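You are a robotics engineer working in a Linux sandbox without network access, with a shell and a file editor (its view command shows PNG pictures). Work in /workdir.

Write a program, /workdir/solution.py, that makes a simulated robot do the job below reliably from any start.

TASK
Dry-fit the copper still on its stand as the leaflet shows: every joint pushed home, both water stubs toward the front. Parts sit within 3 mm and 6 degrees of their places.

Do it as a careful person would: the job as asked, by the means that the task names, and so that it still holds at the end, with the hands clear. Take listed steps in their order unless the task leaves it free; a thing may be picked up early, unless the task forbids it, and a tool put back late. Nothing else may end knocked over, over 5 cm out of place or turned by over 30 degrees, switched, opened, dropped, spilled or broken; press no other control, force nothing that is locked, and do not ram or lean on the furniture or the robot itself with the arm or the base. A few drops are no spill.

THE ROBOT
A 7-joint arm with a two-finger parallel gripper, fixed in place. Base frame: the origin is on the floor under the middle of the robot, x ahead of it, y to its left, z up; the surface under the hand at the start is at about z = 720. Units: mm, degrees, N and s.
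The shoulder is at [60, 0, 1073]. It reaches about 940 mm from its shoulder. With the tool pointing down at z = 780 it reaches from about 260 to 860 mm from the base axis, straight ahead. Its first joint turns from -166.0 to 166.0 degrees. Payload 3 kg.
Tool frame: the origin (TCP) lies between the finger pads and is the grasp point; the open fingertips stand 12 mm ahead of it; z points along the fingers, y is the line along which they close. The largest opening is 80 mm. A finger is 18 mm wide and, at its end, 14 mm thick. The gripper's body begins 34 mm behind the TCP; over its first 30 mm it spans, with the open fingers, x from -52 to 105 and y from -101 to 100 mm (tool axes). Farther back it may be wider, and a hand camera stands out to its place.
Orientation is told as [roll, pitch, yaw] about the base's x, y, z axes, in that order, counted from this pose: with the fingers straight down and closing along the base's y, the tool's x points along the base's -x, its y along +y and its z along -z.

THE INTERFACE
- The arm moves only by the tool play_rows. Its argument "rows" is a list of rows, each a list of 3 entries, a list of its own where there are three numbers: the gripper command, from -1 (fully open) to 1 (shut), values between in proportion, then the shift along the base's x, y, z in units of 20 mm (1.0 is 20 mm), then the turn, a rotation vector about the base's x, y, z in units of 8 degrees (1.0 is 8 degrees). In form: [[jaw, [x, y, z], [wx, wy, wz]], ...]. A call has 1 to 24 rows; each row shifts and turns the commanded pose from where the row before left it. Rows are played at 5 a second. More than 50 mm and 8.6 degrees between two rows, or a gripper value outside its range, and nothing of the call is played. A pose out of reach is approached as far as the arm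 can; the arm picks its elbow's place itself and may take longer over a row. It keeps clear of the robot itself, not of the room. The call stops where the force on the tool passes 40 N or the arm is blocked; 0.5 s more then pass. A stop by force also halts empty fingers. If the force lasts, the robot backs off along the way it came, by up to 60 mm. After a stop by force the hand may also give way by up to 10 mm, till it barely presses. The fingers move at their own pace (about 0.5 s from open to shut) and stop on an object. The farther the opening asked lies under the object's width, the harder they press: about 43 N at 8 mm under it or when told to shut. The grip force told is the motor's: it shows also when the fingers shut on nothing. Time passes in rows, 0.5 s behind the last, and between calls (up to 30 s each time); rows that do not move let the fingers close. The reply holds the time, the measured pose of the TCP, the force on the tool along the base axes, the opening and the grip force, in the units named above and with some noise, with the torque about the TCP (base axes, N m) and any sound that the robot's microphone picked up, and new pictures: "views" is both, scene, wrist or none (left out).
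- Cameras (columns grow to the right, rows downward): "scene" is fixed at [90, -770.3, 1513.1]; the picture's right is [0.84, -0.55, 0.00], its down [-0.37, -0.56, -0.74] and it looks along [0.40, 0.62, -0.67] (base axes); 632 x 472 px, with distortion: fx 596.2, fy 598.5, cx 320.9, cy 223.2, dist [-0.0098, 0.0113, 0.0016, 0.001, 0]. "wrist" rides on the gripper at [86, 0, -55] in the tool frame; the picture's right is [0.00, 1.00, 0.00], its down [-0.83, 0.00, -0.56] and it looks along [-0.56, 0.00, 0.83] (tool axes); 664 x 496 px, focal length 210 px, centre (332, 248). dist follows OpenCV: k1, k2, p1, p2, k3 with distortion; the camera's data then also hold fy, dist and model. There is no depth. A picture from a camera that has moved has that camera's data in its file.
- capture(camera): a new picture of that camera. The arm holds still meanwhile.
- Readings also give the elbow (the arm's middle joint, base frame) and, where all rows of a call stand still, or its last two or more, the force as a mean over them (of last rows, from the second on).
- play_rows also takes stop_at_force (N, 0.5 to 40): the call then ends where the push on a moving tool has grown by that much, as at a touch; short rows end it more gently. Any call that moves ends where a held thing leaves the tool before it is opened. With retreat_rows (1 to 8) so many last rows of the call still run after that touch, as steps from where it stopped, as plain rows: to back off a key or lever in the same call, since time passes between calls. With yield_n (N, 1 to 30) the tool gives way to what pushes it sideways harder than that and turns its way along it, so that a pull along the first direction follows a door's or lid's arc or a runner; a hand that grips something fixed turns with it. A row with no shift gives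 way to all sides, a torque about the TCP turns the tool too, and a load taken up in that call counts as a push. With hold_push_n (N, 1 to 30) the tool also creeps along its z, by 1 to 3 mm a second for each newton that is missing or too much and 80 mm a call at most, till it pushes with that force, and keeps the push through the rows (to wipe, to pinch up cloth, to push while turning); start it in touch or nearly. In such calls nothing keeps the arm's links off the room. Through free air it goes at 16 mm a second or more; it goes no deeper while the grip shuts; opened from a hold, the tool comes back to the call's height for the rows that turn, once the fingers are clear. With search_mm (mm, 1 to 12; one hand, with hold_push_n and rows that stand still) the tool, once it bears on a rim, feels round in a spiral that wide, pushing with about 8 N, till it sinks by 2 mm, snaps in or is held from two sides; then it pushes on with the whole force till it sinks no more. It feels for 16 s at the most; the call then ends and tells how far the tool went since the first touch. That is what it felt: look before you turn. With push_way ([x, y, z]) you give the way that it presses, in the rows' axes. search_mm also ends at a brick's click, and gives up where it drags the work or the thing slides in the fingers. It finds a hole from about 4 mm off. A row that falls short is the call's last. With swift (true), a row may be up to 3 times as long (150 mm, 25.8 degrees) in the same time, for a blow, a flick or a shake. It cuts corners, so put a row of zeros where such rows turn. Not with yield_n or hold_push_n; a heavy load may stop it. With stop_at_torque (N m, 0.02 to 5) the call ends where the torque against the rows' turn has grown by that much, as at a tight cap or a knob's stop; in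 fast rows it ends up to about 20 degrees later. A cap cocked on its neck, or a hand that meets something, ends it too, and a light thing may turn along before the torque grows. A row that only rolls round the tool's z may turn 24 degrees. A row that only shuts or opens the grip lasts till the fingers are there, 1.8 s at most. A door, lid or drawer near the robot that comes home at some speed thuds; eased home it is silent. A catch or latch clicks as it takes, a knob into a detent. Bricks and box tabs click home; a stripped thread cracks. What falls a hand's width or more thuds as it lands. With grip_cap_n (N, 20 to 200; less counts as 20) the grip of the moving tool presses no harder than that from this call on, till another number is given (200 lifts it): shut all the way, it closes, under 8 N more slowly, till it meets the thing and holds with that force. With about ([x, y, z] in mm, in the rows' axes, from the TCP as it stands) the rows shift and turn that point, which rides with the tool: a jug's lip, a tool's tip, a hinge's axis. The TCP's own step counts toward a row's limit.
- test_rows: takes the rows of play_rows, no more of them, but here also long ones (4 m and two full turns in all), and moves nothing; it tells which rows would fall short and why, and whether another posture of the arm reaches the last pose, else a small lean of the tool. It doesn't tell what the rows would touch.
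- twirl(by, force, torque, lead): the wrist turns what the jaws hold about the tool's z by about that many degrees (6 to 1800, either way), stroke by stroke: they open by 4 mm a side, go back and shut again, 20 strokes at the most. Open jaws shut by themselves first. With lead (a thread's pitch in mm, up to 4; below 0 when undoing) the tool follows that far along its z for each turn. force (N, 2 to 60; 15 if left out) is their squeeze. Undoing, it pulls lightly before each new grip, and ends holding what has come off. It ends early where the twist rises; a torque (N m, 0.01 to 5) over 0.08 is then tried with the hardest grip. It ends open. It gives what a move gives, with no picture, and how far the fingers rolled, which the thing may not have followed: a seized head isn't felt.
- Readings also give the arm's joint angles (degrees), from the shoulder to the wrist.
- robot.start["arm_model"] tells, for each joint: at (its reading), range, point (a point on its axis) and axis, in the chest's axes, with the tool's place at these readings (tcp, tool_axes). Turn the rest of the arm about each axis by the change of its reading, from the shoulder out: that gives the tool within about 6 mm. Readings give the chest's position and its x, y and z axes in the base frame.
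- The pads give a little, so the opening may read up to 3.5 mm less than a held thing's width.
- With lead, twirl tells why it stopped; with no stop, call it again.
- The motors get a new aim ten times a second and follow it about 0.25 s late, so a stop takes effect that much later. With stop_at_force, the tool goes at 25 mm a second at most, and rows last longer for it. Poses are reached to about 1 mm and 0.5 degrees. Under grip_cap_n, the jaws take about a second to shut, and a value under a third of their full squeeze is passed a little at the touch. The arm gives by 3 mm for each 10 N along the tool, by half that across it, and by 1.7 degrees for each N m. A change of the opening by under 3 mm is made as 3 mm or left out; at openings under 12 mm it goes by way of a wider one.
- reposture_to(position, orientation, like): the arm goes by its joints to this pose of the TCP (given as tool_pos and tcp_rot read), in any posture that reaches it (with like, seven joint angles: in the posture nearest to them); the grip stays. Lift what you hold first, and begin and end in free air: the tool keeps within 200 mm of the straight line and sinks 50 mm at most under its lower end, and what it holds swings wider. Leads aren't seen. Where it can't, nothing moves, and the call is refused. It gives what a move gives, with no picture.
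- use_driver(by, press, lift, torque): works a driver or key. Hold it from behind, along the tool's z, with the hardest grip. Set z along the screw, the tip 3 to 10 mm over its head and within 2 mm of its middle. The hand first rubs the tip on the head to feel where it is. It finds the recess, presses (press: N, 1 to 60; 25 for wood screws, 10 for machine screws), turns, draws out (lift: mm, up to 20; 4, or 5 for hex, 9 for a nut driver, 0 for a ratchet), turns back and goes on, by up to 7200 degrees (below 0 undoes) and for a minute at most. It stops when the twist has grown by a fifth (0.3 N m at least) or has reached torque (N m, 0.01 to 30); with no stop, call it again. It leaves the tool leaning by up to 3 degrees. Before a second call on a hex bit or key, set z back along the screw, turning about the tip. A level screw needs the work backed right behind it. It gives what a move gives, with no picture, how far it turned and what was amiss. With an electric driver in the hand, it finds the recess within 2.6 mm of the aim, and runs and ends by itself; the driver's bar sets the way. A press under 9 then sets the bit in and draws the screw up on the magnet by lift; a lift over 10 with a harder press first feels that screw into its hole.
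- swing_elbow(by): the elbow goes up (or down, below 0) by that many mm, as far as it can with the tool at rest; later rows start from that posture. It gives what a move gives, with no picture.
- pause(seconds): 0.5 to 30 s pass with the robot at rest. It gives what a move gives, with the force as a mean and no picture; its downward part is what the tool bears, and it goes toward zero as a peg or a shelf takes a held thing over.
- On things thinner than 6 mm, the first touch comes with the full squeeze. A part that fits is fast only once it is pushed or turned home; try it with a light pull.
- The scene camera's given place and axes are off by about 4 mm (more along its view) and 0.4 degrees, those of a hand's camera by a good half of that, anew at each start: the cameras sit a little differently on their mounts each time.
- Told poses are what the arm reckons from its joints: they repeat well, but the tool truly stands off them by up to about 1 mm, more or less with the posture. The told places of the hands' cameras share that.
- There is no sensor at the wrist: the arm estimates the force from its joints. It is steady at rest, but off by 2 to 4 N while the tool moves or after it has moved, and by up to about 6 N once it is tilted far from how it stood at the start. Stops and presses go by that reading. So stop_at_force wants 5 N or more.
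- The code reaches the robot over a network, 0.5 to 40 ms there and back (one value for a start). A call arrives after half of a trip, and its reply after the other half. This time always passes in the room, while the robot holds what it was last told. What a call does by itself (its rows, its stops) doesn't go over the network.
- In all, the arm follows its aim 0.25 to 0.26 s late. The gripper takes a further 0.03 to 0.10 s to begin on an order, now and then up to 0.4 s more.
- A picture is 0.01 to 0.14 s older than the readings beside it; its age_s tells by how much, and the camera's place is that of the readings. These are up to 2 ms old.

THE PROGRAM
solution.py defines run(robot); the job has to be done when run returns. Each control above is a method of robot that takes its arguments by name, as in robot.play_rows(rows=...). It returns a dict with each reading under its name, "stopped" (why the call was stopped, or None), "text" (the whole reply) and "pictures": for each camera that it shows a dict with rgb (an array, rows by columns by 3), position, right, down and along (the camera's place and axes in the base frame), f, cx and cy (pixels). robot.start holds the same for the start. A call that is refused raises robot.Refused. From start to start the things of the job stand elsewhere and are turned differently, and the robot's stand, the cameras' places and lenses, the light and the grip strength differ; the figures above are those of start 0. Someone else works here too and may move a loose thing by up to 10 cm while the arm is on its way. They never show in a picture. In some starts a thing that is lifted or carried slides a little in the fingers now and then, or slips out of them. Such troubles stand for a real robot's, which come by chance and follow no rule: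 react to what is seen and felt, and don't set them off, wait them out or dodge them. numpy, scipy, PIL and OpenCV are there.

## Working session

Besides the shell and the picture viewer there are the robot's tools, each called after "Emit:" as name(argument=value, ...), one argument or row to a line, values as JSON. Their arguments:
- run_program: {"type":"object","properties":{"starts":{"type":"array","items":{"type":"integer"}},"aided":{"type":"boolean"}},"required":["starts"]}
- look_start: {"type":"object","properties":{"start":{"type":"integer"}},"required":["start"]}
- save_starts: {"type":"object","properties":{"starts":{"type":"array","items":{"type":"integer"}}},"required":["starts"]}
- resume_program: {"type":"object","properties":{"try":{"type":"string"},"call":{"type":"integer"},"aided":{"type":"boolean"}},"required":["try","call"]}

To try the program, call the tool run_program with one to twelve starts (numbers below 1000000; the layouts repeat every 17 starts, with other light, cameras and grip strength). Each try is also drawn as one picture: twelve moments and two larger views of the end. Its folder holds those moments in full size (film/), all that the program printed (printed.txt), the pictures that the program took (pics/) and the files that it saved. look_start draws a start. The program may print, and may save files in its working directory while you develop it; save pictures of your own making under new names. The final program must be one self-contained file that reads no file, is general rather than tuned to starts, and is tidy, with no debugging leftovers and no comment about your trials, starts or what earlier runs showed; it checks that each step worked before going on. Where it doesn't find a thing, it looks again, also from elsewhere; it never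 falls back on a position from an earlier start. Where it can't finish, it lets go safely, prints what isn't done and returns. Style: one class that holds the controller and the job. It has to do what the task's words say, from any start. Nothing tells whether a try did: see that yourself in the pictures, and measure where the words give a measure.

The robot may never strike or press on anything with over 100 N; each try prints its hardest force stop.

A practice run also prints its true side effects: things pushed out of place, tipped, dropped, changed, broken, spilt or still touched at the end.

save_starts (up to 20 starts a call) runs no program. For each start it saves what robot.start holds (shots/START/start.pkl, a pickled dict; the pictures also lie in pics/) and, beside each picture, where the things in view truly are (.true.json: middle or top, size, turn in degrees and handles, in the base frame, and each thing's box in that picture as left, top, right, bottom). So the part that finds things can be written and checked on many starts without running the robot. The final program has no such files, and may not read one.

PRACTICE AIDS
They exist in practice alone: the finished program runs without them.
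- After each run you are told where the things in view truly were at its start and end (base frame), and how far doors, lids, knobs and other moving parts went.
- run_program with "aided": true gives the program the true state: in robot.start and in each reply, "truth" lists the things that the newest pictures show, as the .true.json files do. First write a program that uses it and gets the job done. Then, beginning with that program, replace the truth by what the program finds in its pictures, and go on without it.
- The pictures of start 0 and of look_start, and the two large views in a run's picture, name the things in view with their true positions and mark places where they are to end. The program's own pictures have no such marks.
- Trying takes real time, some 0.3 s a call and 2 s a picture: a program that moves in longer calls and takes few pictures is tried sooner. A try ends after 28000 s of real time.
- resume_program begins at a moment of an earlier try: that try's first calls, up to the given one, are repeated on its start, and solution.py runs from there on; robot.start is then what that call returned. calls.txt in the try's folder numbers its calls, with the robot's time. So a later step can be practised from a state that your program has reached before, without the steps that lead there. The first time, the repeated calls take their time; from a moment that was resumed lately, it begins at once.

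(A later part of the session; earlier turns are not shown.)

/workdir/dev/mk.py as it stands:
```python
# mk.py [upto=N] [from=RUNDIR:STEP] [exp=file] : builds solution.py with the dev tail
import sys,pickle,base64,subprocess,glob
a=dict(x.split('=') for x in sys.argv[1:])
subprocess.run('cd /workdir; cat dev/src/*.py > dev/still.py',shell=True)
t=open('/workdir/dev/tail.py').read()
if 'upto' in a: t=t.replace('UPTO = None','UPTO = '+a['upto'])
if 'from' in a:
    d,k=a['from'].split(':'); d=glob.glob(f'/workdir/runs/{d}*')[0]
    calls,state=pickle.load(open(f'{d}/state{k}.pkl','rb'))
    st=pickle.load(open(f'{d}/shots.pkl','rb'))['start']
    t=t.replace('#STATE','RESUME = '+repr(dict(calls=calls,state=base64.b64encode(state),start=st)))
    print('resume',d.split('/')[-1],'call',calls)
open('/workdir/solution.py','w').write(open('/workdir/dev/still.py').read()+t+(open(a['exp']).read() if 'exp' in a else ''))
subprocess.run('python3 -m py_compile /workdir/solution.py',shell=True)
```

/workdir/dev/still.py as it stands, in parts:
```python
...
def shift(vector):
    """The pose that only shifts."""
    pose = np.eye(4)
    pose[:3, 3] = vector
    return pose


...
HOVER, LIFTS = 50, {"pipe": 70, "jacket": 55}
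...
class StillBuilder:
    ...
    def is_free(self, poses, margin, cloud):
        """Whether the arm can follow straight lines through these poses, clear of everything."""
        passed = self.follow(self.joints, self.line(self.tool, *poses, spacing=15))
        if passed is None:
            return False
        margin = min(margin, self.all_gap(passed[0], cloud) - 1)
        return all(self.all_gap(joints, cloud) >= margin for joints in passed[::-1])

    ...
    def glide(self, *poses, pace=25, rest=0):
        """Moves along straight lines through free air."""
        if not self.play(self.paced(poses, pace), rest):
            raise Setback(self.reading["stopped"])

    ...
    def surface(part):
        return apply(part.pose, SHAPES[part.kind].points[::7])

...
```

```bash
        """Looks the whole still over, and reopens the steps of water stubs that have shifted."""
        back = bearing(self.kit[:3, 1])
        views = [self.look_from(self.viewpoints(apply(self.kit, (95, -25, height)), 160, back + way, 55))
                 for way, height in ((60, 120), (60, 250), (-10, 250), (-10, 120))]
        if any(self.is_gone(part, views) for part in self.parts):
            raise Setback("a part has left its seat")
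        self.done.add(CHECK)
        for index in WATER_STUBS:
            self.done.remove(index)
            self.verify(index, views)
            if index not in self.done:
                self.done.discard(CHECK)

    def recover(self, index):
        """Frees the hand after a setback and finds out how things stand."""
        part, bumped = self.held, self.reading["stopped"]
        if part and self.is_holding() and not part.placed:
            self.set_down(self.rests(self.seat(index)))
        else:
            if part:
                self.held, part.pose, part.doubted = None, self.tool @ part.in_hand, True
            self.set_fingers(self.reading["width"] + 20)
            cloud = self.obstacles(without=[other for other in self.parts if other is part])
            for pose in (self.aim @ shift(-HOVER * Z), shift(HOVER * Z) @ self.aim):
                if self.is_free([pose], 10, cloud):
                    self.glide(pose, pace=12)
        for part in self.parts:
            if part.doubted and 0 <= index < CHECK and part.kind == STEPS[index].kind:
                self.look_on_seat(index, part)
        if index == CHECK or bumped or self.missing() or any(part.doubted for part in self.parts):
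            self.take_stock()

    def look_on_seat(self, index, part):
        """Finds out whether a part that was lost over its seat has come to rest there."""
        seat = self.seat(index)
        if part is self.fitted.get(index) or (not part.placed and index not in self.fitted and norm(
                np.cross(part.pose[:3, 3] - seat.pose[:3, 3], seat.out)) < 15):
            part.pose = seat.pose @ turn(Z, bearing((inv(seat.pose) @ part.pose)[:3, 0]))
            views = self.look_round(self.surface(part).mean(0), 170, 55)
            if self.inspect(index, part, views) > SEEN + 0.1:
                self.fitted[index], part.placed, part.doubted = part, True, False
                self.verify(index, views)

    def next_step(self):
        return min(set(range(SURVEY, CHECK + 1)) - self.done, default=None)

    def build(self):
        """Does the steps in their order, each until it is seen to be done."""
        trouble = None
        while (index := self.next_step()) is not None and self.tries[index] < ATTEMPTS:
            self.tries[index] += 1
            try:
                if trouble and index != SURVEY:
                    self.recover(index)
                elif index == SURVEY:
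                    self.survey()
                elif index == CHECK:
                    self.check_still()
                else:
                    self.do_step(index)
                trouble = None
                self.checkpoint()  #D
            except (Setback, self.robot.Refused) as error:
                self.say("SETBACK", error)  #D
                trouble = error
        self.leave(index)
        undone = [step.name for i, step in enumerate(STEPS) if i not in self.fitted or not self.is_home(i)]
        if undone:
            print("Not done:", ", ".join(undone), f"({trouble})" if trouble else "")
        else:
            print("The still is dry-fitted.")

    def leave(self, index):
        """Puts down what the hand may still hold, and takes the hand away from the still."""
        try:
            if self.held and self.is_holding() and not self.held.placed:
                self.set_down(self.rests(self.seat(index)))
            elif self.held:
                self.let_go()
            if self.parts:
                self.look_from(self.viewpoints(apply(self.kit, (20, 0, 200)), 380, bearing(self.kit[:3, 1]), 45), margin=80)
        except (Setback, self.robot.Refused) as error:
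            print("The hand could not be cleared:", error)

    def say(self, *words, **more):  #D
        pass  #D

    def checkpoint(self):  #D
        pass  #D


def run(robot):
    StillBuilder(robot).build()
E
python3 - <<'E'
def sub(f,a,b):
    s=open(f).read(); assert s.count(a)==1,(f,a,s.count(a)); open(f,'w').write(s.replace(a,b))
H='/workdir/dev/src/00_head.py'
sub(H,'''SWAN_ENDS =''','''SURVEY, CHECK, ATTEMPTS = -1, len(STEPS), 14
SWAN_ENDS =''')
sub(H,'''GONE, SEEN =''','''CLOSE_BLURS = (5, 3, 1.6, 0.9, 0.6)  # pixels, from the first round of a fit to the last
GONE, SEEN =''')
K='/workdir/dev/src/30_kit.py'
s=open(K).read()
a=s.index("    def find_kit(")
s=s[:a]+'''    def find_kit(self, look_round):
        """Finds the board; looks round from high up where the first pictures do not show it well."""
        pictures = list(self.robot.start["pictures"].values())
        for way in (None, 0, 60, -60, 120, -120)[look_round:]:
            if way is not None:
                self.look_from([turn(Z, way) @ shift((430, 0, 1200)) @ FINGERS_DOWN], margin=0)
                pictures += [self.robot.capture(camera=name)["pictures"][name] for name in ("wrist", "scene")]
            kit, score = self.spot_kit(pictures)
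            if score > 0.15:
                self.kit = kit
                return
        raise Setback("the kit board was not found")

    def overview(self, swing=0):
        """Pictures of the table from above the tallest part, along its front and back along its rear."""
        spots = [(x, -90, 0) for x in (-450, -225, 0, 225, 450)] + [(x, 140, 0) for x in (400, 135, -135, -400)]
        side = -1 if apply(inv(self.kit), self.tool[:3, 3])[0] > 0 else 1
        return [self.look_from(self.viewpoints(spot, 410, bearing(self.kit[:3, 1]) + swing, 12, (14, 25)))
                for spot in apply(self.kit, np.multiply(spots, (side, 1, 1)))]

    def calibrate(self, views):
        """Fits the kit's pose and the camera's place on the hand together."""
        self.kit, quality = self.fit(STAND, self.kit, views, (30, 30, 10, 0.02, 0.02, 5), blurs=(8, *CLOSE_BLURS),
                                     calibrate=True)
        return quality
'''
open(K,'w').write(s)
sub('/workdir/dev/src/35_parts.py','''score=likeness + 2 * quality, placed=False, doubted=False)''','''score=likeness + 2 * quality, placed=False, doubted=False,
                                  renewed=False, misses=0)''')
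sub('/workdir/dev/src/60_job.py','''part.misses = getattr(part, "misses", 0) + (not self.is_home(index))''','''part.misses += not self.is_home(index)''')
T='/workdir/dev/tail.py'
sub(T,'''"fitted", "held",''','''"fitted", "done", "tries", "held",''')
sub(T,'''            pickle.dump((Spy.calls, self.state()), open(f"state{len(self.fitted)}.pkl", "wb"))
            self.say("=== checkpoint", len(self.fitted))
            if UPTO is not None and len(self.fitted) >= UPTO: raise KeyboardInterrupt''','''            n = len(self.done) - 1
            pickle.dump((Spy.calls, self.state()), open(f"state{n}.pkl", "wb"))
            self.say("=== checkpoint", n)
            if UPTO is not None and n >= UPTO: raise KeyboardInterrupt''')
sub(T,'''        print("fitted", len(b.fitted)''','''        for t in (Spy.truth or []): print("TRUTH", t["name"], t["centre"], t["yaw"], t["tilt"], t["foot_top_z"], file=logf)
        print("fitted", len(b.fitted)''')
sub('/workdir/dev/ev_plan.py','b.calibrate(V,(8,5,3,1.6,.9,.6))','print("kitq",round(b.calibrate(V),2))')
sub('/workdir/dev/ev_find.py','b.calibrate(V,(8,5,3,1.6,.9,.6))','b.calibrate(V)')
E
python3 dev/mk.py; python3 -m pyflakes dev/still.py 2>&1 | head; rm dev/cache/*; export OMP_NUM_THREADS=1 OPENBLAS_NUM_THREADS=1; (python3 dev/ev_plan.py 16 9 > /tmp/plan_a.txt 2>&1 &) ; python3 dev/ev_plan.py 0 13 > /tmp/plan_b.txt 2>&1; sleep 10; cat /tmp/plan_?.txt
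```

```text
python3.13: No module named pyflakes
kitq 0.72
16 85s lower tee 9.3 h2 t-112 s7 a-29>-60 S-60 15s | lower wat 2.9 h24 t80 s8 a-90>-14 33s | upper tee 3.1 h38 t52 s6 a88>75 9s | upper wat 2.3 h23 t90 s0 a-90>-0 21s
kitq 0.69
9 84s lower tee 7.6 h3 t-108 s8 a-29>-60 S-60 15s | lower wat 2.9 h24 t80 s8 a-90>-14 32s | upper tee 3.4 h38 t52 s6 a-61>120 10s | upper wat 2.3 h23 t90 s0 a-90>-0 20s
kitq 0.69
0 83s lower tee 7.2 h3 t-108 s8 a-30>-75 S-45 15s | lower wat 2.7 h25 t-72 s8 a90>-25 31s | upper tee 3.1 h38 t52 s6 a-87>120 7s | upper wat 2.3 h23 t90 s0 a-90>-0 20s
kitq 0.82
13 89s lower tee 8.7 h2 t-112 s7 a-30>-60 S-60 15s | lower wat 3.1 h24 t80 s4 a-90>-14 34s | upper tee 3.3 h35 t58 s3 a-80>-75 10s | upper wat 2.4 h23 t90 s0 a-90>-0 22s
```

```bash
cd /workdir; python3 - <<'E'
def sub(f,a,b):
    s=open(f).read(); assert s.count(a)==1,(f,a,s.count(a)); open(f,'w').write(s.replace(a,b))
J='dev/src/60_job.py'
sub(J,'''                self.held, part.pose, part.doubted = None, self.tool @ part.in_hand, True
''','''                self.held, part.pose, part.doubted = None, self.tool @ part.in_hand, True
                if not part.placed:
                    part.pose = shift((self.kit[2, 3] - self.surface(part)[:, 2].min()) * Z) @ part.pose
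''')
sub(J,'''            for pose in (self.aim @ shift(-HOVER * Z), shift(HOVER * Z) @ self.aim):
                if self.is_free([pose], 10, cloud):
                    self.glide(pose, pace=12)
''','''            for retreat in (shift(-HOVER * self.aim[:3, 2]), shift(HOVER * Z)):
                if self.is_free([retreat @ self.aim], 10, cloud):
                    self.glide(retreat @ self.aim, pace=12)
''')
E
python3 dev/mk.py; cat > /tmp/undef.py <<'E'
import ast,sys,builtins
src=open(sys.argv[1]).read(); t=ast.parse(src)
meth={n.name for n in ast.walk(t) if isinstance(n,ast.FunctionDef)}
sets={n.attr for n in ast.walk(t) if isinstance(n,ast.Attribute) and isinstance(n.ctx,ast.Store)}
used={n.attr for n in ast.walk(t) if isinstance(n,ast.Attribute) and isinstance(n.value,ast.Name) and n.value.id=='self' and isinstance(n.ctx,ast.Load)}
print('undefined self.',used-meth-sets)
names={n.id for n in ast.walk(t) if isinstance(n,ast.Name) and isinstance(n.ctx,ast.Load)}
defs={n.id for n in ast.walk(t) if isinstance(n,ast.Name) and isinstance(n.ctx,ast.Store)}|meth|{n.arg for n in ast.walk(t) if isinstance(n,ast.arg)}|{(a.asname or a.name) for n in ast.walk(t) if isinstance(n,(ast.Import,ast.ImportFrom)) for a in n.names}|{n.name for n in ast.walk(t) if isinstance(n,(ast.ClassDef,ast.ExceptHandler))}
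print('undefined',names-defs-set(dir(builtins)))
attrs={n.attr for n in ast.walk(t) if isinstance(n,ast.Attribute) and isinstance(n.ctx,ast.Load)}
print('unused',meth-attrs-names, {d for d in defs if d.isupper()}-names)
E
cp /tmp/undef.py dev/undef.py; python3 dev/undef.py dev/still.py
```

```text
undefined self. set()
undefined set()
Traceback (most recent call last):
  File "/workdir/dev/undef.py", line 11, in <module>
    print('unused',meth-attrs-names, {d for d in defs if d.isupper()}-names)
                                                         ^^^^^^^^^
AttributeError: 'NoneType' object has no attribute 'isupper'
```

Emit:
run_program(
  starts=[102,103,104,105,108,109,114,117],
  aided=true,
)

```text
start 102: the program ran to its end; ended at 1055 s after 688 calls; force stops 0; side effects: none; picture: runs/018_start102/film.png
truly, at the start (base frame, mm): riveted copper boiler middle [579.0, 306.0, 774.0], turned 149.0 degrees; vapour cone middle [339.0, 268.0, 761.0], turned 165.0 degrees; still collar middle [565.0, 120.0, 745.0], turned -90.0 degrees; still cap middle [470.0, 120.0, 745.0], turned -90.0 degrees; column tube middle [344.0, -240.0, 772.0], turned -65.0 degrees; column reducer middle [380.0, 120.0, 766.0], turned -90.0 degrees; copper stub middle [491.0, -435.0, 755.0], turned -170.0 degrees; long condenser pipe middle [575.0, -390.0, 869.0], turned -90.0 degrees; jacket tee middle [490.0, -312.0, 761.0], turned -90.0 degrees; water jacket middle [575.0, -465.0, 792.0], turned -90.0 degrees; jacket tee middle [589.0, -544.0, 749.0], turned -28.0 degrees; copper stub middle [400.0, -335.0, 748.0], turned -90.0 degrees; copper stub middle [400.0, -405.0, 748.0], turned -90.0 degrees; swan neck middle [359.0, -20.0, 749.0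], turned 75.0 degrees; still stand middle [500.0, -95.0, 772.0], turned -90.0 degrees; still kit board middle [465.0, -95.0, 751.0], turned -90.0 degrees
truly, at the end (base frame, mm): riveted copper boiler middle [501.0, -40.0, 784.0], turned -76.0 degrees; vapour cone middle [500.0, -40.0, 848.0], turned 151.0 degrees; still collar middle [500.0, -40.0, 878.0], turned -15.0 degrees; still cap middle [500.0, -40.0, 893.0], turned 22.0 degrees; column tube middle [500.0, -40.0, 932.0], turned 54.0 degrees; column reducer middle [500.0, -39.0, 978.0], turned 135.0 degrees; copper stub middle [500.0, -39.0, 1023.0], turned -94.0 degrees; long condenser pipe middle [500.0, -190.0, 909.0], turned -107.0 degrees; jacket tee middle [493.0, -190.0, 841.0], turned -180.0 degrees; water jacket middle [500.0, -190.0, 911.0], turned -17.0 degrees; jacket tee middle [493.0, -190.0, 981.0], turned -180.0 degrees; copper stub middle [462.0, -190.0, 839.0], turned -88.0 degrees; copper stub middle [462.0, -190.0, 979.0], turned -80.0 degrees; swan neck middle [500.0, -114.0, 1050.0], turned 90.0 degrees; still stand middle [500.0, -95.0, 772.0], turned -90.0 degrees; still kit board middle [465.0, -95.0, 751.0], turned -90.0 degrees
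The hand could not be cleared: no place to look from
The still is dry-fitted.
fitted 14 t 1055.0 real 1325 pics 142

start 103: the program ran to its end; ended at 1154 s after 730 calls; force stops 0; side effects: none; picture: runs/018_start103/film.png
truly, at the start (base frame, mm): riveted copper boiler middle [209.0, 760.0, 774.0], turned 1.0 degrees; vapour cone middle [83.0, 623.0, 761.0], turned -80.0 degrees; still collar middle [315.0, 626.0, 745.0], turned -45.0 degrees; still cap middle [247.0, 559.0, 745.0], turned -45.0 degrees; column tube middle [428.0, 183.0, 772.0], turned -81.0 degrees; column reducer middle [184.0, 495.0, 766.0], turned -45.0 degrees; copper stub middle [679.0, 163.0, 755.0], turned -45.0 degrees; long condenser pipe middle [682.0, 272.0, 869.0], turned -45.0 degrees; jacket tee middle [567.0, 267.0, 761.0], turned -45.0 degrees; water jacket middle [735.0, 219.0, 792.0], turned -45.0 degrees; jacket tee middle [621.0, 81.0, 761.0], turned -112.0 degrees; copper stub middle [520.0, 187.0, 748.0], turned -45.0 degrees; copper stub middle [569.0, 138.0, 748.0], turned -45.0 degrees; swan neck middle [255.0, 366.0, 749.0], turned 132.0 degrees; still stand middle [421.0, 428.0, 772.0], turned -45.0 degrees; still kit board middle [396.0, 403.0, 751.0], turned -45.0 degrees
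truly, at the end (base frame, mm): riveted copper boiler middle [383.0, 467.0, 784.0], turned 136.0 degrees; vapour cone middle [383.0, 467.0, 848.0], turned 85.0 degrees; still collar middle [382.0, 467.0, 878.0], turned 90.0 degrees; still cap middle [382.0, 467.0, 893.0], turned 90.0 degrees; column tube middle [382.0, 466.0, 932.0], turned 143.0 degrees; column reducer middle [382.0, 467.0, 978.0], turned 121.0 degrees; copper stub middle [382.0, 467.0, 1023.0], turned -119.0 degrees; long condenser pipe middle [488.0, 361.0, 909.0], turned 120.0 degrees; jacket tee middle [600.0, 350.0, 747.0], turned -79.0 degrees; water jacket middle [735.0, 219.0, 792.0], turned -45.0 degrees; jacket tee middle [621.0, 81.0, 761.0], turned -112.0 degrees; copper stub middle [520.0, 187.0, 748.0], turned -45.0 degrees; copper stub middle [569.0, 138.0, 748.0], turned -45.0 degrees; swan neck middle [255.0, 366.0, 749.0], turned 132.0 degrees; still stand middle [421.0, 428.0, 772.0], turned -45.0 degrees; still kit board middle [396.0, 403.0, 751.0], turned -45.0 degrees
The hand could not be cleared: no place to look from
Not done: lower tee, lower water stub, water jacket, upper tee, upper water stub, swan neck 
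fitted 8 t 1153.8 real 1470 pics 184

start 104: the program ran to its end; ended at 1035 s after 661 calls; force stops 0; side effects: none; picture: runs/018_start104/film.png
truly, at the start (base frame, mm): riveted copper boiler middle [244.0, 739.0, 774.0], turned -45.0 degrees; vapour cone middle [120.0, 654.0, 761.0], turned 126.0 degrees; still collar middle [350.0, 661.0, 745.0], turned -45.0 degrees; still cap middle [283.0, 594.0, 745.0], turned -45.0 degrees; column tube middle [474.0, 272.0, 772.0], turned -144.0 degrees; column reducer middle [219.0, 530.0, 766.0], turned -45.0 degrees; copper stub middle [653.0, 165.0, 755.0], turned 157.0 degrees; long condenser pipe middle [718.0, 308.0, 869.0], turned -45.0 degrees; jacket tee middle [602.0, 303.0, 761.0], turned -45.0 degrees; water jacket middle [771.0, 255.0, 792.0], turned -45.0 degrees; jacket tee middle [760.0, 133.0, 749.0], turned -166.0 degrees; copper stub middle [555.0, 223.0, 748.0], turned -45.0 degrees; copper stub middle [605.0, 173.0, 748.0], turned -45.0 degrees; swan neck middle [329.0, 385.0, 749.0], turned 133.0 degrees; still kit board middle [431.0, 438.0, 751.0], turned -45.0 degrees; still stand middle [456.0, 463.0, 772.0], turned -45.0 degrees
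truly, at the end (base frame, mm): riveted copper boiler middle [417.0, 503.0, 784.0], turned -135.0 degrees; vapour cone middle [417.0, 503.0, 848.0], turned 66.0 degrees; still collar middle [418.0, 503.0, 878.0], turned 45.0 degrees; still cap middle [418.0, 502.0, 893.0], turned 44.0 degrees; column tube middle [418.0, 502.0, 932.0], turned 110.0 degrees; column reducer middle [418.0, 502.0, 978.0], turned -121.0 degrees; copper stub middle [417.0, 502.0, 1023.0], turned 111.0 degrees; long condenser pipe middle [523.0, 396.0, 909.0], turned -135.0 degrees; jacket tee middle [518.0, 391.0, 841.0], turned -135.0 degrees; water jacket middle [523.0, 396.0, 911.0], turned -30.0 degrees; jacket tee middle [518.0, 391.0, 981.0], turned -135.0 degrees; copper stub middle [497.0, 369.0, 839.0], turned -43.0 degrees; copper stub middle [496.0, 369.0, 979.0], turned -37.0 degrees; swan neck middle [470.0, 449.0, 1050.0], turned 135.0 degrees; still stand middle [456.0, 463.0, 772.0], turned -45.0 degrees; still kit board middle [431.0, 438.0, 751.0], turned -45.0 degrees
The hand could not be cleared: no place to look from
The still is dry-fitted.
fitted 14 t 1035.4 real 1315 pics 140

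start 105: the program ran to its end; ended at 1096 s after 716 calls; force stops 1, the hardest at 65 N; side effects: none; picture: runs/018_start105/film.png
truly, at the start (base frame, mm): riveted copper boiler middle [545.0, 453.0, 771.0], turned -119.0 degrees; vapour cone middle [335.0, 380.0, 759.0], turned 51.0 degrees; still collar middle [565.0, 220.0, 745.0], turned -90.0 degrees; still cap middle [470.0, 220.0, 745.0], turned -90.0 degrees; column tube middle [429.0, -175.0, 772.0], turned -94.0 degrees; column reducer middle [380.0, 220.0, 766.0], turned -90.0 degrees; copper stub middle [465.0, -356.0, 755.0], turned -35.0 degrees; long condenser pipe middle [575.0, -290.0, 869.0], turned -90.0 degrees; jacket tee middle [490.0, -212.0, 761.0], turned -90.0 degrees; water jacket middle [575.0, -365.0, 792.0], turned -90.0 degrees; jacket tee middle [656.0, -239.0, 749.0], turned 12.0 degrees; copper stub middle [400.0, -235.0, 748.0], turned -90.0 degrees; copper stub middle [400.0, -305.0, 748.0], turned -90.0 degrees; swan neck middle [315.0, -102.0, 744.0], turned 103.0 degrees; still stand middle [500.0, 5.0, 772.0], turned -90.0 degrees; still kit board middle [465.0, 5.0, 751.0], turned -90.0 degrees
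truly, at the end (base frame, mm): riveted copper boiler middle [500.0, 60.0, 784.0], turned 91.0 degrees; vapour cone middle [500.0, 60.0, 848.0], turned -154.0 degrees; still collar middle [500.0, 60.0, 878.0], turned 30.0 degrees; still cap middle [501.0, 60.0, 893.0], turned -60.0 degrees; column tube middle [501.0, 60.0, 932.0], turned 131.0 degrees; column reducer middle [501.0, 60.0, 978.0], turned -75.0 degrees; copper stub middle [500.0, 60.0, 1023.0], turned 131.0 degrees; long condenser pipe middle [500.0, -90.0, 909.0], turned -150.0 degrees; jacket tee middle [493.0, -90.0, 841.0], turned 180.0 degrees; water jacket middle [500.0, -90.0, 911.0], turned -106.0 degrees; jacket tee middle [493.0, -90.0, 981.0], turned 178.0 degrees; copper stub middle [462.0, -90.0, 838.0], turned -87.0 degrees; copper stub middle [462.0, -89.0, 980.0], turned -83.0 degrees; swan neck middle [500.0, -15.0, 1050.0], turned -90.0 degrees; still stand middle [500.0, 5.0, 772.0], turned -90.0 degrees; still kit board middle [465.0, 5.0, 751.0], turned -90.0 degrees
The hand could not be cleared: no place to look from
The still is dry-fitted.
fitted 14 t 1096.0 real 1329 pics 146

start 108: the program ran to its end; ended at 669 s after 442 calls; force stops 0; side effects: still stub is still touched; picture: runs/018_start108/film.png
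truly, at the start (base frame, mm): riveted copper boiler middle [574.0, 359.0, 774.0], turned -101.0 degrees; vapour cone middle [343.0, 437.0, 756.0], turned 111.0 degrees; still collar middle [565.0, 220.0, 745.0], turned -90.0 degrees; still cap middle [470.0, 220.0, 745.0], turned -90.0 degrees; column tube middle [685.0, -135.0, 741.0], turned -94.0 degrees; column reducer middle [357.0, 280.0, 766.0], turned -36.0 degrees; copper stub middle [459.0, -353.0, 755.0], turned 47.0 degrees; long condenser pipe middle [575.0, -290.0, 869.0], turned -90.0 degrees; jacket tee middle [490.0, -212.0, 761.0], turned -90.0 degrees; water jacket middle [575.0, -365.0, 792.0], turned -90.0 degrees; jacket tee middle [660.0, -359.0, 739.0], turned -96.0 degrees; copper stub middle [400.0, -235.0, 748.0], turned -90.0 degrees; copper stub middle [400.0, -305.0, 748.0], turned -90.0 degrees; swan neck middle [333.0, 123.0, 749.0], turned 92.0 degrees; still kit board middle [465.0, 5.0, 751.0], turned -90.0 degrees; still stand middle [500.0, 5.0, 772.0], turned -90.0 degrees
truly, at the end (base frame, mm): riveted copper boiler middle [500.0, 60.0, 784.0], turned -116.0 degrees; vapour cone middle [501.0, 60.0, 848.0], turned -54.0 degrees; still collar middle [501.0, 59.0, 878.0], turned 30.0 degrees; still cap middle [501.0, 59.0, 893.0], turned -74.0 degrees; column tube middle [501.0, 59.0, 932.0], turned -73.0 degrees; column reducer middle [501.0, 60.0, 978.0], turned -20.0 degrees; long condenser pipe middle [500.0, -90.0, 909.0], turned -105.0 degrees; jacket tee middle [493.0, -91.0, 841.0], turned -180.0 degrees; water jacket middle [575.0, -365.0, 792.0], turned -90.0 degrees; jacket tee middle [660.0, -359.0, 739.0], turned -96.0 degrees; copper stub middle [434.0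, -89.0, 841.0], turned -92.0 degrees; copper stub middle [400.0, -305.0, 748.0], turned -90.0 degrees; swan neck middle [333.0, 123.0, 749.0], turned 92.0 degrees; still stand middle [500.0, 5.0, 772.0], turned -90.0 degrees; still kit board middle [465.0, 5.0, 751.0], turned -90.0 degrees; yellow polishing cloth middle [773.0, -83.0, 736.0], its own corners [[741.0, -65.0, 721.0], [746.0, -189.0, 735.0], [781.0, -157.0, 721.0], [861.0, 35.0, 721.0]], 32% lying open
The hand could not be cleared: no place to put the stub down
Not done: lower water stub, water jacket, upper tee, upper water stub, swan neck (no place to put the stub down)
fitted 9 t 668.6 real 837 pics 93

start 109: the program ran to its end; ended at 1099 s after 685 calls; force stops 0; side effects: none; picture: runs/018_start109/film.png
truly, at the start (base frame, mm): riveted copper boiler middle [238.0, 792.0, 772.0], turned 79.0 degrees; vapour cone middle [109.0, 654.0, 760.0], turned -32.0 degrees; still collar middle [385.0, 626.0, 745.0], turned -45.0 degrees; still cap middle [318.0, 559.0, 745.0], turned -45.0 degrees; column tube middle [638.0, 522.0, 740.0], turned -45.0 degrees; column reducer middle [255.0, 495.0, 766.0], turned -45.0 degrees; copper stub middle [717.0, 163.0, 755.0], turned -79.0 degrees; long condenser pipe middle [753.0, 272.0, 869.0], turned -45.0 degrees; jacket tee middle [638.0, 267.0, 761.0], turned -45.0 degrees; water jacket middle [806.0, 219.0, 792.0], turned -45.0 degrees; jacket tee middle [761.0, 202.0, 761.0], turned 45.0 degrees; copper stub middle [590.0, 187.0, 748.0], turned -45.0 degrees; copper stub middle [640.0, 138.0, 748.0], turned -45.0 degrees; swan neck middle [431.0, 233.0, 749.0], turned 135.0 degrees; still stand middle [491.0, 428.0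, 772.0], turned -45.0 degrees; still kit board middle [467.0, 403.0, 751.0], turned -45.0 degrees
truly, at the end (base frame, mm): riveted copper boiler middle [453.0, 467.0, 784.0], turned -102.0 degrees; vapour cone middle [453.0, 467.0, 848.0], turned 28.0 degrees; still collar middle [453.0, 467.0, 878.0], turned 0.0 degrees; still cap middle [453.0, 467.0, 893.0], turned 0.0 degrees; column tube middle [453.0, 467.0, 932.0], turned -63.0 degrees; column reducer middle [453.0, 467.0, 978.0], turned -16.0 degrees; copper stub middle [453.0, 467.0, 1023.0], turned 12.0 degrees; long condenser pipe middle [559.0, 361.0, 909.0], turned -45.0 degrees; jacket tee middle [554.0, 356.0, 841.0], turned -135.0 degrees; water jacket middle [559.0, 360.0, 911.0], turned 15.0 degrees; jacket tee middle [554.0, 356.0, 981.0], turned -136.0 degrees; copper stub middle [532.0, 334.0, 839.0], turned -43.0 degrees; copper stub middle [532.0, 334.0, 979.0], turned -36.0 degrees; swan neck middle [506.0, 414.0, 1050.0], turned 135.0 degrees; still stand middle [492.0, 428.0, 772.0], turned -45.0 degrees; still kit board middle [467.0, 403.0, 751.0], turned -45.0 degrees
The hand could not be cleared: no place to look from
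The still is dry-fitted.
fitted 14 t 1098.5 real 1334 pics 147

start 114: the program ran to its end; ended at 937 s after 624 calls; force stops 0; side effects: none; picture: runs/018_start114/film.png
truly, at the start (base frame, mm): riveted copper boiler middle [572.0, 501.0, 771.0], turned -84.0 degrees; vapour cone middle [350.0, 446.0, 759.0], turned 14.0 degrees; still collar middle [565.0, 270.0, 745.0], turned -90.0 degrees; still cap middle [470.0, 270.0, 745.0], turned -90.0 degrees; column tube middle [594.0, -128.0, 772.0], turned 169.0 degrees; column reducer middle [336.0, 258.0, 766.0], turned 116.0 degrees; copper stub middle [453.0, -293.0, 755.0], turned -173.0 degrees; long condenser pipe middle [575.0, -240.0, 869.0], turned -90.0 degrees; jacket tee middle [490.0, -162.0, 761.0], turned -90.0 degrees; water jacket middle [575.0, -315.0, 792.0], turned -90.0 degrees; jacket tee middle [335.0, -171.0, 761.0], turned 63.0 degrees; copper stub middle [400.0, -185.0, 748.0], turned -90.0 degrees; copper stub middle [400.0, -255.0, 748.0], turned -90.0 degrees; swan neck middle [310.0, 28.0, 744.0], turned 98.0 degrees; still kit board middle [465.0, 55.0, 751.0], turned -90.0 degrees; still stand middle [500.0, 55.0, 772.0], turned -90.0 degrees
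truly, at the end (base frame, mm): riveted copper boiler middle [501.0, 110.0, 784.0], turned 125.0 degrees; vapour cone middle [500.0, 110.0, 848.0], turned 180.0 degrees; still collar middle [500.0, 110.0, 878.0], turned 60.0 degrees; still cap middle [501.0, 110.0, 893.0], turned 45.0 degrees; column tube middle [500.0, 110.0, 932.0], turned -115.0 degrees; column reducer middle [500.0, 110.0, 978.0], turned 147.0 degrees; copper stub middle [500.0, 110.0, 1023.0], turned -92.0 degrees; long condenser pipe middle [500.0, -40.0, 909.0], turned -106.0 degrees; jacket tee middle [493.0, -40.0, 841.0], turned -180.0 degrees; water jacket middle [500.0, -40.0, 911.0], turned -105.0 degrees; jacket tee middle [494.0, -40.0, 981.0], turned 179.0 degrees; copper stub middle [462.0, -40.0, 839.0], turned 98.0 degrees; copper stub middle [462.0, -39.0, 980.0], turned -83.0 degrees; swan neck middle [501.0, 35.0, 1050.0], turned 90.0 degrees; still stand middle [500.0, 55.0, 772.0], turned -90.0 degrees; still kit board middle [465.0, 55.0, 751.0], turned -90.0 degrees
The hand could not be cleared: no place to look from
The still is dry-fitted.
fitted 14 t 937.2 real 1257 pics 119

start 117: the program ran to its end; ended at 1142 s after 682 calls; force stops 0; side effects: none; picture: runs/018_start117/film.png
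truly, at the start (base frame, mm): riveted copper boiler middle [286.0, 658.0, 774.0], turned -18.0 degrees; vapour cone middle [75.0, 555.0, 756.0], turned -100.0 degrees; still collar middle [385.0, 555.0, 745.0], turned -45.0 degrees; still cap middle [318.0, 488.0, 745.0], turned -45.0 degrees; column tube middle [380.0, 279.0, 772.0], turned 141.0 degrees; column reducer middle [184.0, 441.0, 766.0], turned -69.0 degrees; copper stub middle [728.0, 100.0, 755.0], turned -55.0 degrees; long condenser pipe middle [753.0, 202.0, 869.0], turned -45.0 degrees; jacket tee middle [638.0, 197.0, 761.0], turned -45.0 degrees; water jacket middle [806.0, 148.0, 792.0], turned -45.0 degrees; jacket tee middle [864.0, 64.0, 732.0], turned 43.0 degrees; copper stub middle [590.0, 117.0, 748.0], turned -45.0 degrees; copper stub middle [640.0, 67.0, 748.0], turned -45.0 degrees; swan neck middle [471.0, 180.0, 749.0], turned 162.0 degrees; still stand middle [491.0, 357.0, 772.0], turned -45.0 degrees; still kit board middle [467.0, 332.0, 751.0], turned -45.0 degrees
truly, at the end (base frame, mm): riveted copper boiler middle [453.0, 396.0, 784.0], turned -78.0 degrees; vapour cone middle [453.0, 396.0, 848.0], turned 170.0 degrees; still collar middle [453.0, 396.0, 878.0], turned 105.0 degrees; still cap middle [453.0, 396.0, 893.0], turned 60.0 degrees; column tube middle [453.0, 396.0, 932.0], turned 111.0 degrees; column reducer middle [453.0, 396.0, 978.0], turned 110.0 degrees; copper stub middle [453.0, 396.0, 1023.0], turned -177.0 degrees; long condenser pipe middle [559.0, 289.0, 909.0], turned 135.0 degrees; jacket tee middle [554.0, 284.0, 981.0], turned -135.0 degrees; water jacket middle [559.0, 289.0, 911.0], turned -30.0 degrees; jacket tee middle [554.0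, 285.0, 841.0], turned -135.0 degrees; copper stub middle [532.0, 263.0, 838.0], turned -42.0 degrees; copper stub middle [532.0, 262.0, 979.0], turned -36.0 degrees; swan neck middle [471.0, 180.0, 749.0], turned 162.0 degrees
The hand could not be cleared: no place to look from
Not done: swan neck 
fitted 13 t 1142.5 real 1498 pics 137
```

```bash
cd /workdir
sed -i 's/if d.isupper()/if d and d.isupper()/' dev/undef.py
cat > dev/odd.sh <<'E'
#!/bin/bash
# odd.sh RUNPREFIX [width]: unusual lines
for d in /workdir/runs/$1*; do echo "## $(basename $d)"; sed 's/  */ /g; s/ F \[[^]]*\]$//; s/ [0-9]*r v/ v/' $d/log.txt | grep -E "SETBACK|STOP|SOUND|SLID|NOT HOME|stock|missing \['|staging|Traceback|Error|plug [1-9]|enter [0-9.]* \[[^0].* [0-9][0-9]\.[0-9]* \[xx" | cut -c1-${2:-200}; grep "TRUTH" $d/log.txt | awk '{print}' | grep -E "stub|tee" | sed 's/TRUTH //; s/\.0//g; s/copper //; s/jacket //' | tr '\n' ';' | cut -c1-260; echo; done
E
chmod +x dev/odd.sh; dev/odd.sh 018
```

```text
## 018_start102
[154 200s v36] SETBACK the fingers did not shut well on the cap
[186 234s v45] stock: gone ['cap'] found [('cap', np.float64(2.1))]
[410 574s v89] NOT HOME lower tee
[431 610s v93] NOT HOME lower tee
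[450 640s v97] NOT HOME lower tee
[471 668s v101] NOT HOME lower tee
[570 860s v120] SLID [ 0.08 -0.02 0.03] [1.24 0.18 0.02]
[620 957s v129] plug 1 -3.66 8.78 True
stub [500, -39, 1023] -94 0 [1000, 1046];tee [493, -190, 841] -180 180 [812, 870];tee [493, -190, 981] -180 1 [951, 1010];stub [462, -190, 839] -88 95 [826, 851];stub [462, -190, 979] -80 96 [966, 992];

## 018_start103
[200 269s v43] SETBACK a part is no longer where it was
[230 300s v52] stock: gone ['column'] found [('column', np.float64(2.12))]
 STOP 394 the held thing left the tool; the commanded pose is now the measured one
 SOUND 394 ['heard: thud']
[394 564s v85] SETBACK the held thing left the tool; the commanded pose is now the measured one
[425 597s v94] stock: gone ['tee'] found [('tee', np.float64(1.53))]
[451 634s v100] SETBACK no way to bring the tee to its seat
[482 694s v109] stock: gone ['tee'] found [('tee', np.float64(1.36))]
[501 726s v115] SETBACK no way to bring the tee to its seat
[531 786s v124] stock: gone ['tee'] found [('tee', np.float64(1.52))]
[550 817s v130] SETBACK no way to bring the tee to its seat
[580 875s v139] stock: gone ['tee'] found [('tee', np.float64(1.56))]
[580 875s v139] SETBACK no way to bring the tee to its seat
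[610 935s v148] stock: gone ['tee'] found [('tee', np.float64(1.38))]
[630 968s v154] SETBACK no way to bring the tee to its seat
[660 1027s v163] stock: gone ['tee'] found [('tee', np.float64(1.5))]
[679 1058s v169] SETBACK no way to bring the tee to its seat
[709 1118s v178] stock: gone ['tee'] found [('tee', np.float64(1.51))]
stub [382, 467, 1023] -119 0 [1000, 1046];tee [600, 350, 747] -79 92 [726, 769];tee [621, 81, 761] -112 0 [732, 790];stub [520, 187, 748] -45 90 [738, 757];stub [569, 138, 748] -45 90 [738, 757];

## 018_start104
[42 59s v13] stock: gone ['tee'] found [('tee', np.float64(1.48))]
[364 525s v80] SLID [-4.61 -0.22 3.61] [-0.01 12.75 0.27]
[373 537s v82] SETBACK the tee has to be gripped anew
[381 553s v83] SLID [-1.95 0.17 0.15] [-0.12 12.65 0.18]
[394 584s v85] SETBACK a part is no longer where it was
[426 618s v94] stock: gone ['tee'] found [('tee', np.float64(1.74))]
[587 931s v127] SLID [ 1.34 -0.03 -0.49] [-0. 0.41 0.06]
stub [417, 502, 1023] 111 0 [1000, 1046];tee [518, 391, 841] -135 180 [811, 870];tee [518, 391, 981] -135 0 [951, 1010];stub [497, 369, 839] -43 92 [827, 851];stub [496, 369, 979] -37 95 [967, 992];

## 018_start105
[87 121s v22] SETBACK a part is no longer where it was
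[121 158s v31] stock: gone ['cone'] found [('cone', np.float64(2.09))]
[366 508s v83] SLID [-2.14 0.12 1.49] [0.04 7.03 0.15]
[374 522s v85] SETBACK the tee has to be gripped anew
[388 556s v88] SETBACK no room for the hand at the tee
[442 680s v100] SLID [ 1.54 -0.04 -0.53] [ 0.04 -0.65 0.09]
[568 902s v121] SLID [ 1.04 -0. -0.4 ] [0.01 0.15 0.25]
[602 948s v126] SLID [-0.3 0.12 -2.5 ] [-0.1 -0.25 0.49]
 STOP 657 the force on the tool passed its limit at 65 N (the readings are from after the stop); the commanded pose is now the measured one
[657 1030s v133] SETBACK the force on the tool passed its limit at 65 N (the readings are from after the stop); the commanded pose is now the measured one
[692 1070s v142] stock: gone [] found []
stub [500, 60, 1023] 131 0 [1000, 1046];tee [493, -90, 841] 180 180 [812, 870];tee [493, -90, 981] 178 0 [951, 1010];stub [462, -90, 838] -87 95 [825, 851];stub [462, -89, 980] -83 95 [967, 992];

## 018_start108
[48 65s v13] stock: gone ['tee'] found [('tee', np.float64(1.46))]
[369 515s v78] SLID [-1.54 0.15 0.66] [-0.01 6.64 -0.12]
[377 529s v80] SLID [ 0.1 -0.16 -0.21] [ 0.04 -0.94 0.03]
[377 529s v80] SETBACK the tee has to be gripped anew
[399 570s v84] SLID [-0.91 -0.07 0.48] [ 0.02 -2.58 0. ]
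[407 586s v86] SLID [-0.03 0.12 0.14] [-0.06 1.17 -0.05]
[442 669s v93] SLID [ 2.1 0.05 -0.88] [-0.01 -0.29 0.02]
[442 669s v93] SETBACK the stub has to be gripped anew
[442 669s v93] SETBACK no place to put the stub down
[442 669s v93] SETBACK no place to put the stub down
[442 669s v93] SETBACK no place to put the stub down
[442 669s v93] SETBACK no place to put the stub down
[442 669s v93] SETBACK no place to put the stub down
[442 669s v93] SETBACK no place to put the stub down
[442 669s v93] SETBACK no place to put the stub down
[442 669s v93] SETBACK no place to put the stub down
[442 669s v93] SETBACK no place to put the stub down
[442 669s v93] SETBACK no place to put the stub down
[442 669s v93] SETBACK no place to put the stub down
[442 669s v93] SETBACK no place to put the stub down
[442 669s v93] SETBACK no place to put the stub down
stub [501, 60, 1023] 76 0 [1000, 1046];tee [493, -91, 841] -180 179 [811, 870];tee [660, -359, 739] -96 92 [714, 763];stub [414, -158, 852] -92 89 [841, 863];stub [400, -305, 748] -90 90 [738, 757];

## 018_start109
[46 62s v13] stock: gone ['boiler'] found [('boiler', np.float64(1.55))]
[213 301s v52] SLID [-0.49 0.13 1.14] [-0.04 -0.74 -0.12]
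[345 514s v80] SLID [-3.31 -0.03 2.5 ] [-0.03 9.62 0.06]
[354 526s v82] SLID [-1.99 0.02 0.47] [ 0.11 13.08 -0.11]
[354 526s v82] SETBACK the tee has to be gripped anew
[369 561s v85] SETBACK a part is no longer where it was
[398 591s v94] stock: gone ['tee'] found []
[457 726s v109] SLID [ 1.37 0.01 -0.72] [ 0. 0.61 -0.05]
[615 997s v135] SETBACK no clear way for the arm
stub [453, 467, 1023] 12 0 [1000, 1046];tee [554, 356, 841] -135 180 [812, 870];tee [554, 356, 981] -136 1 [951, 1010];stub [532, 334, 839] -43 92 [827, 851];stub [532, 334, 979] -36 96 [966, 992];

## 018_start114
[496 754s v102] SLID [ 1.42 -0.07 -0.72] [-0. 0.49 0.21]
[512 778s v104] plug 1 -1.48 8.78 True
[522 794s v106] plug 2 -3.77 8.79 True
[556 840s v113] SLID [-0.94 -0.08 -2.24] [-0.26 0.48 0.15]
stub [500, 110, 1023] -92 0 [1000, 1046];tee [493, -40, 841] -180 180 [812, 870];tee [494, -40, 981] 179 0 [952, 1010];stub [462, -40, 839] 98 85 [826, 851];stub [462, -39, 980] -83 95 [967, 992];

## 018_start117
[47 63s v13] stock: gone ['tee'] found [('tee', np.float64(1.54))]
[362 530s v80] SLID [-4.29 -0.23 2.76] [ 0.24 12.12 0.28]
[370 540s v82] SLID [-3.04 0.07 0.96] [-0.01 16.01 -0.08]
[370 540s v82] SETBACK the tee has to be gripped anew
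[386 582s v85] SETBACK a part is no longer where it was
[416 612s v94] stock: gone ['tee'] found [('tee', np.float64(1.73))]
[438 664s v99] SLID [-0.15 -0.01 0.05] [ 1.04 -1.46 -0.01]
[457 695s v101] NOT HOME lower tee
[479 752s v105] NOT HOME lower tee
[599 969s v126] SLID [4.37 0.12 0.91] [-0.73 -1.81 0.54]
[654 1069s v135] SLID [ 1.34 0.02 -0.64] [0.02 0.43 0.19]
[669 1092s v137] SETBACK no clear way for the arm
[672 1100s v137] SETBACK no clear way for the arm
[675 1109s v137] SETBACK no clear way for the arm
[678 1118s v137] SETBACK no clear way for the arm
[679 1124s v137] SETBACK no clear way for the arm
[680 1130s v137] SETBACK no clear way for the arm
[681 1136s v137] SETBACK no clear way for the arm
stub [453, 396, 1023] -177 0 [1000, 1046];tee [554, 284, 981] -135 0 [951, 1010];tee [554, 285, 841] -135 180 [811, 870];stub [532, 263, 838] -42 96 [825, 851];stub [532, 262, 979] -36 95 [966, 992];
```

```bash
cd /workdir; L(){ sed 's/  */ /g; s/ [0-9]*r v/ v/' runs/018_start$1/log.txt | awk -v a=$2 -v b=$3 '{n=substr($1,2)+0; if (n>=a && n<=b || ($1=="STOP" && $2>=a && $2<=b)) print}' | cut -c1-${4:-190}; echo; }; L 102 140 215; L 102 385 435; L 105 612 660; L 117 640 669
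```

```text
[144 188s v34] inspect collar [0.68 0.67 0.65 0.65] [-0.02 -0.27 -0. ] [ -0.16 0.07 -135.3 ] | est-true [-0.46 0.39 -0.28] yaw -15.0/-15 tilt 0/0.1 F [ 1. 0. -0.]
[144 188s v34] === checkpoint 3 F [ 1. 0. -0.]
[144 188s v34] plan cap 0.72 [ 0. 0. 26.] [ 0. 0. -1.] -195 F [ 1. 0. -0.]
[150 195s v36] measure cap 0.68 [-0.29 0.35 -0.71] [-0. 0. 0.] | est-true [-0.07 0.35 0.27] yaw -90.0/-90 tilt 0/0.0 F [0. 1. 1.]
[154 200s v36] gripped 0.00 45 [-0.23 -0.15 0.28] [0.14 0.04 0.08] F [-1. -2. 0.]
[154 200s v36] SETBACK the fingers did not shut well on the cap F [-1. -2. 0.]
[186 234s v45] stock: gone ['cap'] found [('cap', np.float64(2.1))] F [ 1. -1. 2.]
[186 234s v45] found cap 2.10 [557.49 129.91 731.94] [-0. 0. 1.] | est-true [-0.51 -0.09 0.59] yaw -97.0/-90 tilt 0/0.0 F [ 1. -1. 2.]
[186 234s v45] missing [] F [ 1. -1. 2.]
[186 234s v45] === checkpoint 3 F [ 1. -1. 2.]
[186 234s v45] plan cap 0.63 [ 0. 0. 26.] [ 0. 0. -1.] 45 F [ 1. -1. 2.]
[193 244s v47] measure cap 0.60 [-0.31 -0.02 -0.08] [-0. 0. 0.] | est-true [-0.82 -0.11 0.51] yaw -97.0/-90 tilt 0/0.0 F [-1. -2. 0.]
[197 250s v47] gripped 43.70 45 [-0.28 0.21 0.04] [-0.2 -0.1 -0.12] F [ 1. -0. 2.]
[198 250s v48] held cap 0.55 0.58 [-0.17 -0.16 -0.06] [ 0.36 -0.72 0. ] all [0.57 0.57 0.58 0.24 0.57 0.57] F [ 1. -0. 2.]
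[209 266s v50] measure collar 0.67 [0.68 0.09 0.45] [ 0.02 -0.08 -0. ] | est-true [0.2 0.48 0.17] yaw -15.0/-15 tilt 0/0.1 F [ 1. -1. 0.]
[209 266s v50] held cap 0.63 0.66 [ 0.43 0.18 -0.09] [-0.18 0.98 0.02] all [0.65 0.65 0.65 0.35 0.66 0.65] F [ 1. -1. 0.]
[213 271s v50] enter 11.40 [0. 0. 0.] 6.69 [ 0.64 -0.36] F [-0. -2. 2.]
[215 274s v50] push 12 -0.01 True F [-1. -1. 2.]

[385 535s v84] gripped 24.60 24.60 [ 0.58 -0.37 0.73] [ 0.02 -0.02 0.23] F [-1. -2. 2.]
[386 535s v85] held tee 0.64 0.66 [-0.23 -0.05 0.01] [-0.19 -0.31 -0.14] all [0.66 0.66 0.66 0.66 0.66 0.63] F [-1. -2. 2.]
[395 547s v87] measure pipe 0.84 [-0. 0. 0.58] [-0. -0.07 -0. ] | est-true [-0.09 0.19 0.33] yaw -105.0/-105 tilt 0/0.1 F [ 0. -2. -1.]
[395 547s v87] held tee 0.65 0.68 [0.18 0.07 0.03] [-0.28 -0.62 0.33] all [0.68 0.68 0.67 0.67 0.68 0.68] F [ 0. -2. -1.]
[400 554s v87] enter 233.80 [0. 0. 0.] 228.52 [-0.09 -0.17] F [ 2. -3. -1.]
[403 567s v87] push 12 -0.98 True F [ 0. -2. 0.]
[410 574s v89] measure pipe 0.00 [ 0. 0. -0.26] [ 0. 0.15 15.02] | est-true [0.26 0.13 0.07] yaw -105.0/-90 tilt 0/0.0 F [ 0. -4. 1.]
[410 574s v89] inspect lower tee [0.73 0.71 0.68 0.66] [ 0.43 0.04 -0.58] [-0.27 1.42 -1.15] | est-true [-0.09 0.07 -0.1 ] yaw 164.0/164 tilt 179/178.7 F [ 0. -4. 1.]
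[410 574s v89] NOT HOME lower tee F [ 0. -4. 1.]
[410 574s v89] === checkpoint 8 F [ 0. -4. 1.]
[418 594s v91] measure tee 0.76 [ 0.1 -0.19 0.17] [-0.19 -0.44 0.37] | est-true [ 0.22 -0.27 0.01] yaw 164.0/164 tilt 179/179.0 F [-2. 0. -0.]
[422 600s v91] gripped 24.00 24.60 [-0.31 -0.25 0.43] [ 0.12 -0.05 -0.09] F [-0. -0. 3.]
[424 603s v91] push 12 -0.10 True F [-1. -1. -0.]
[431 610s v93] measure pipe 0.00 [ 0. 0. -0.26] [ 0. 0.15 15.02] | est-true [ 0.26 -0.87 0.07] yaw -105.0/-90 tilt 0/0.0 F [0. 0. 0.]
[431 610s v93] inspect lower tee [0.76 0.74 0.71 0.69] [ 0.1 -0.4 -0.41] [ 0.15 0.39 -0.12] | est-true [ 0.06 -0.29 -0.04] yaw 165.0/165 tilt 179/179.7 F [0. 0. 0.]
[431 610s v93] NOT HOME lower tee F [0. 0. 0.]
[431 610s v93] === checkpoint 8 F [0. 0. 0.]

[613 966s v128] enter 13 [ 0.11 -0.18 0. ] 9.59 [ 0.27 -0.13] F [-1. 1. 3.]
[618 972s v128] levelled [0. 0.] [ 0.53 -0.35 4.7 ] [ 0.82 -0.25 0.2 ] True F [-1. 0. -0.]
[623 978s v128] levelled [-0.5 0.87] [-0.12 -0.65 4.3 ] [ 1.92 -0.16 -0.15] True F [-1. -0. -1.]
[628 985s v128] levelled [-0.5 -0.87] [-0.62 0.76 0.3 ] [ 0.42 -0.16 0.15] False F [-1. -0. 3.]
[630 988s v128] push 12 0.10 True F [-1. 1. 1.]
[637 995s v130] measure stub 0.40 [-0.56 1.77 0.93] [ 0. -0.02 -0. ] | est-true [-0.05 1.76 0.91] yaw 130.0/74 tilt 0/0.1 F [-2. -0. 0.]
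[637 995s v130] measure pipe 0.55 [ 0. -0. 0.33] [-0.06 -0.2 0. ] | est-true [-0.41 0.03 -0.38] yaw -150.0/-90 tilt 0/0.2 F [-2. -0. 0.]
[637 995s v130] inspect swan neck [0.71 0.69 0.53 0.64] [ 0.59 -1.7 -1.9 ] [ 0.35 -0.08 -0.03] | est-true [ 0.56 -0.03 0.06] yaw -90.0/-90 tilt 0/0.4 F [-2. -0. 0.]
[637 995s v130] === checkpoint 14 F [-2. -0. 0.]
 STOP 657 the force on the tool passed its limit at 65 N (the readings are from after the stop); the commanded pose is now the measured one
[657 1030s v133] SETBACK the force on the tool passed its limit at 65 N (the readings are from after the stop); the commanded pose is now the measured one F [-1. 0. -1.]

[640 1052s v132] measure stub 0.61 [ 0.24 0.43 -0.5 ] [0. 0. 0.] | est-true [-0.03 0.19 -1.21] yaw -45.0/-134 tilt 90/90.0 F [-1. -0. -0.]
[645 1058s v132] gripped 14.80 15.80 [ 0.23 -0.19 -0.29] [-0. 0.28 -0.43] F [-1. 1. 0.]
[646 1058s v133] held stub 0.40 0.73 [ 0.08 -0.06 -0.47] [-0.02 1.1 -0.35] all [0.73 0.73 0.73 0.21 0.73 0.73] F [-1. 1. 0.]
[654 1069s v135] measure tee 0.56 [-0.04 -0.84 0.17] [-0.49 0.49 0.92] | est-true [-0.99 0.21 -0.45] yaw -134.0/-134 tilt 0/1.0 F [-1. -3. -3.]
[654 1069s v135] held stub 0.66 0.74 [ 1.34 -0.05 -0.46] [0.02 0.43 0.19] all [0.74 0.74 0.74 0.74 0.74 0.74] F [-1. -3. -3.]
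[654 1069s v135] SLID [ 1.34 0.02 -0.64] [0.02 0.43 0.19] F [-1. -3. -3.]
[657 1077s v135] plug 0 -4.55 8.79 True F [-2. -4. -2.]
[659 1080s v135] pushed -4.86 True F [-3. -3. -2.]
[669 1092s v137] measure tee 0.60 [ 0.44 -0.49 -0.3 ] [-0.08 -0. -3.04] | est-true [-0.79 1.03 -0.75] yaw -135.0/-137 tilt 0/1.0 F [-2. -3. -3.]
[669 1092s v137] inspect upper water stub [0.59 0.57 0.38 0.35] [ 0.38 -1.14 0.51] [-73.11 -75.49 -2.64] | est-true [-0.5 0.52 0.07] yaw -36.0/-47 tilt 95/94.9 F [-2. -3. -3.]
[669 1092s v137] === checkpoint 13 F [-2. -3. -3.]
[669 1092s v137] plan swan neck 0.83 [-25. 0. 27.1] [ 0. 0. -1.] 180 F [-2. -3. -3.]
[669 1092s v137] SETBACK no clear way for the arm F [-2. -3. -3.]
```

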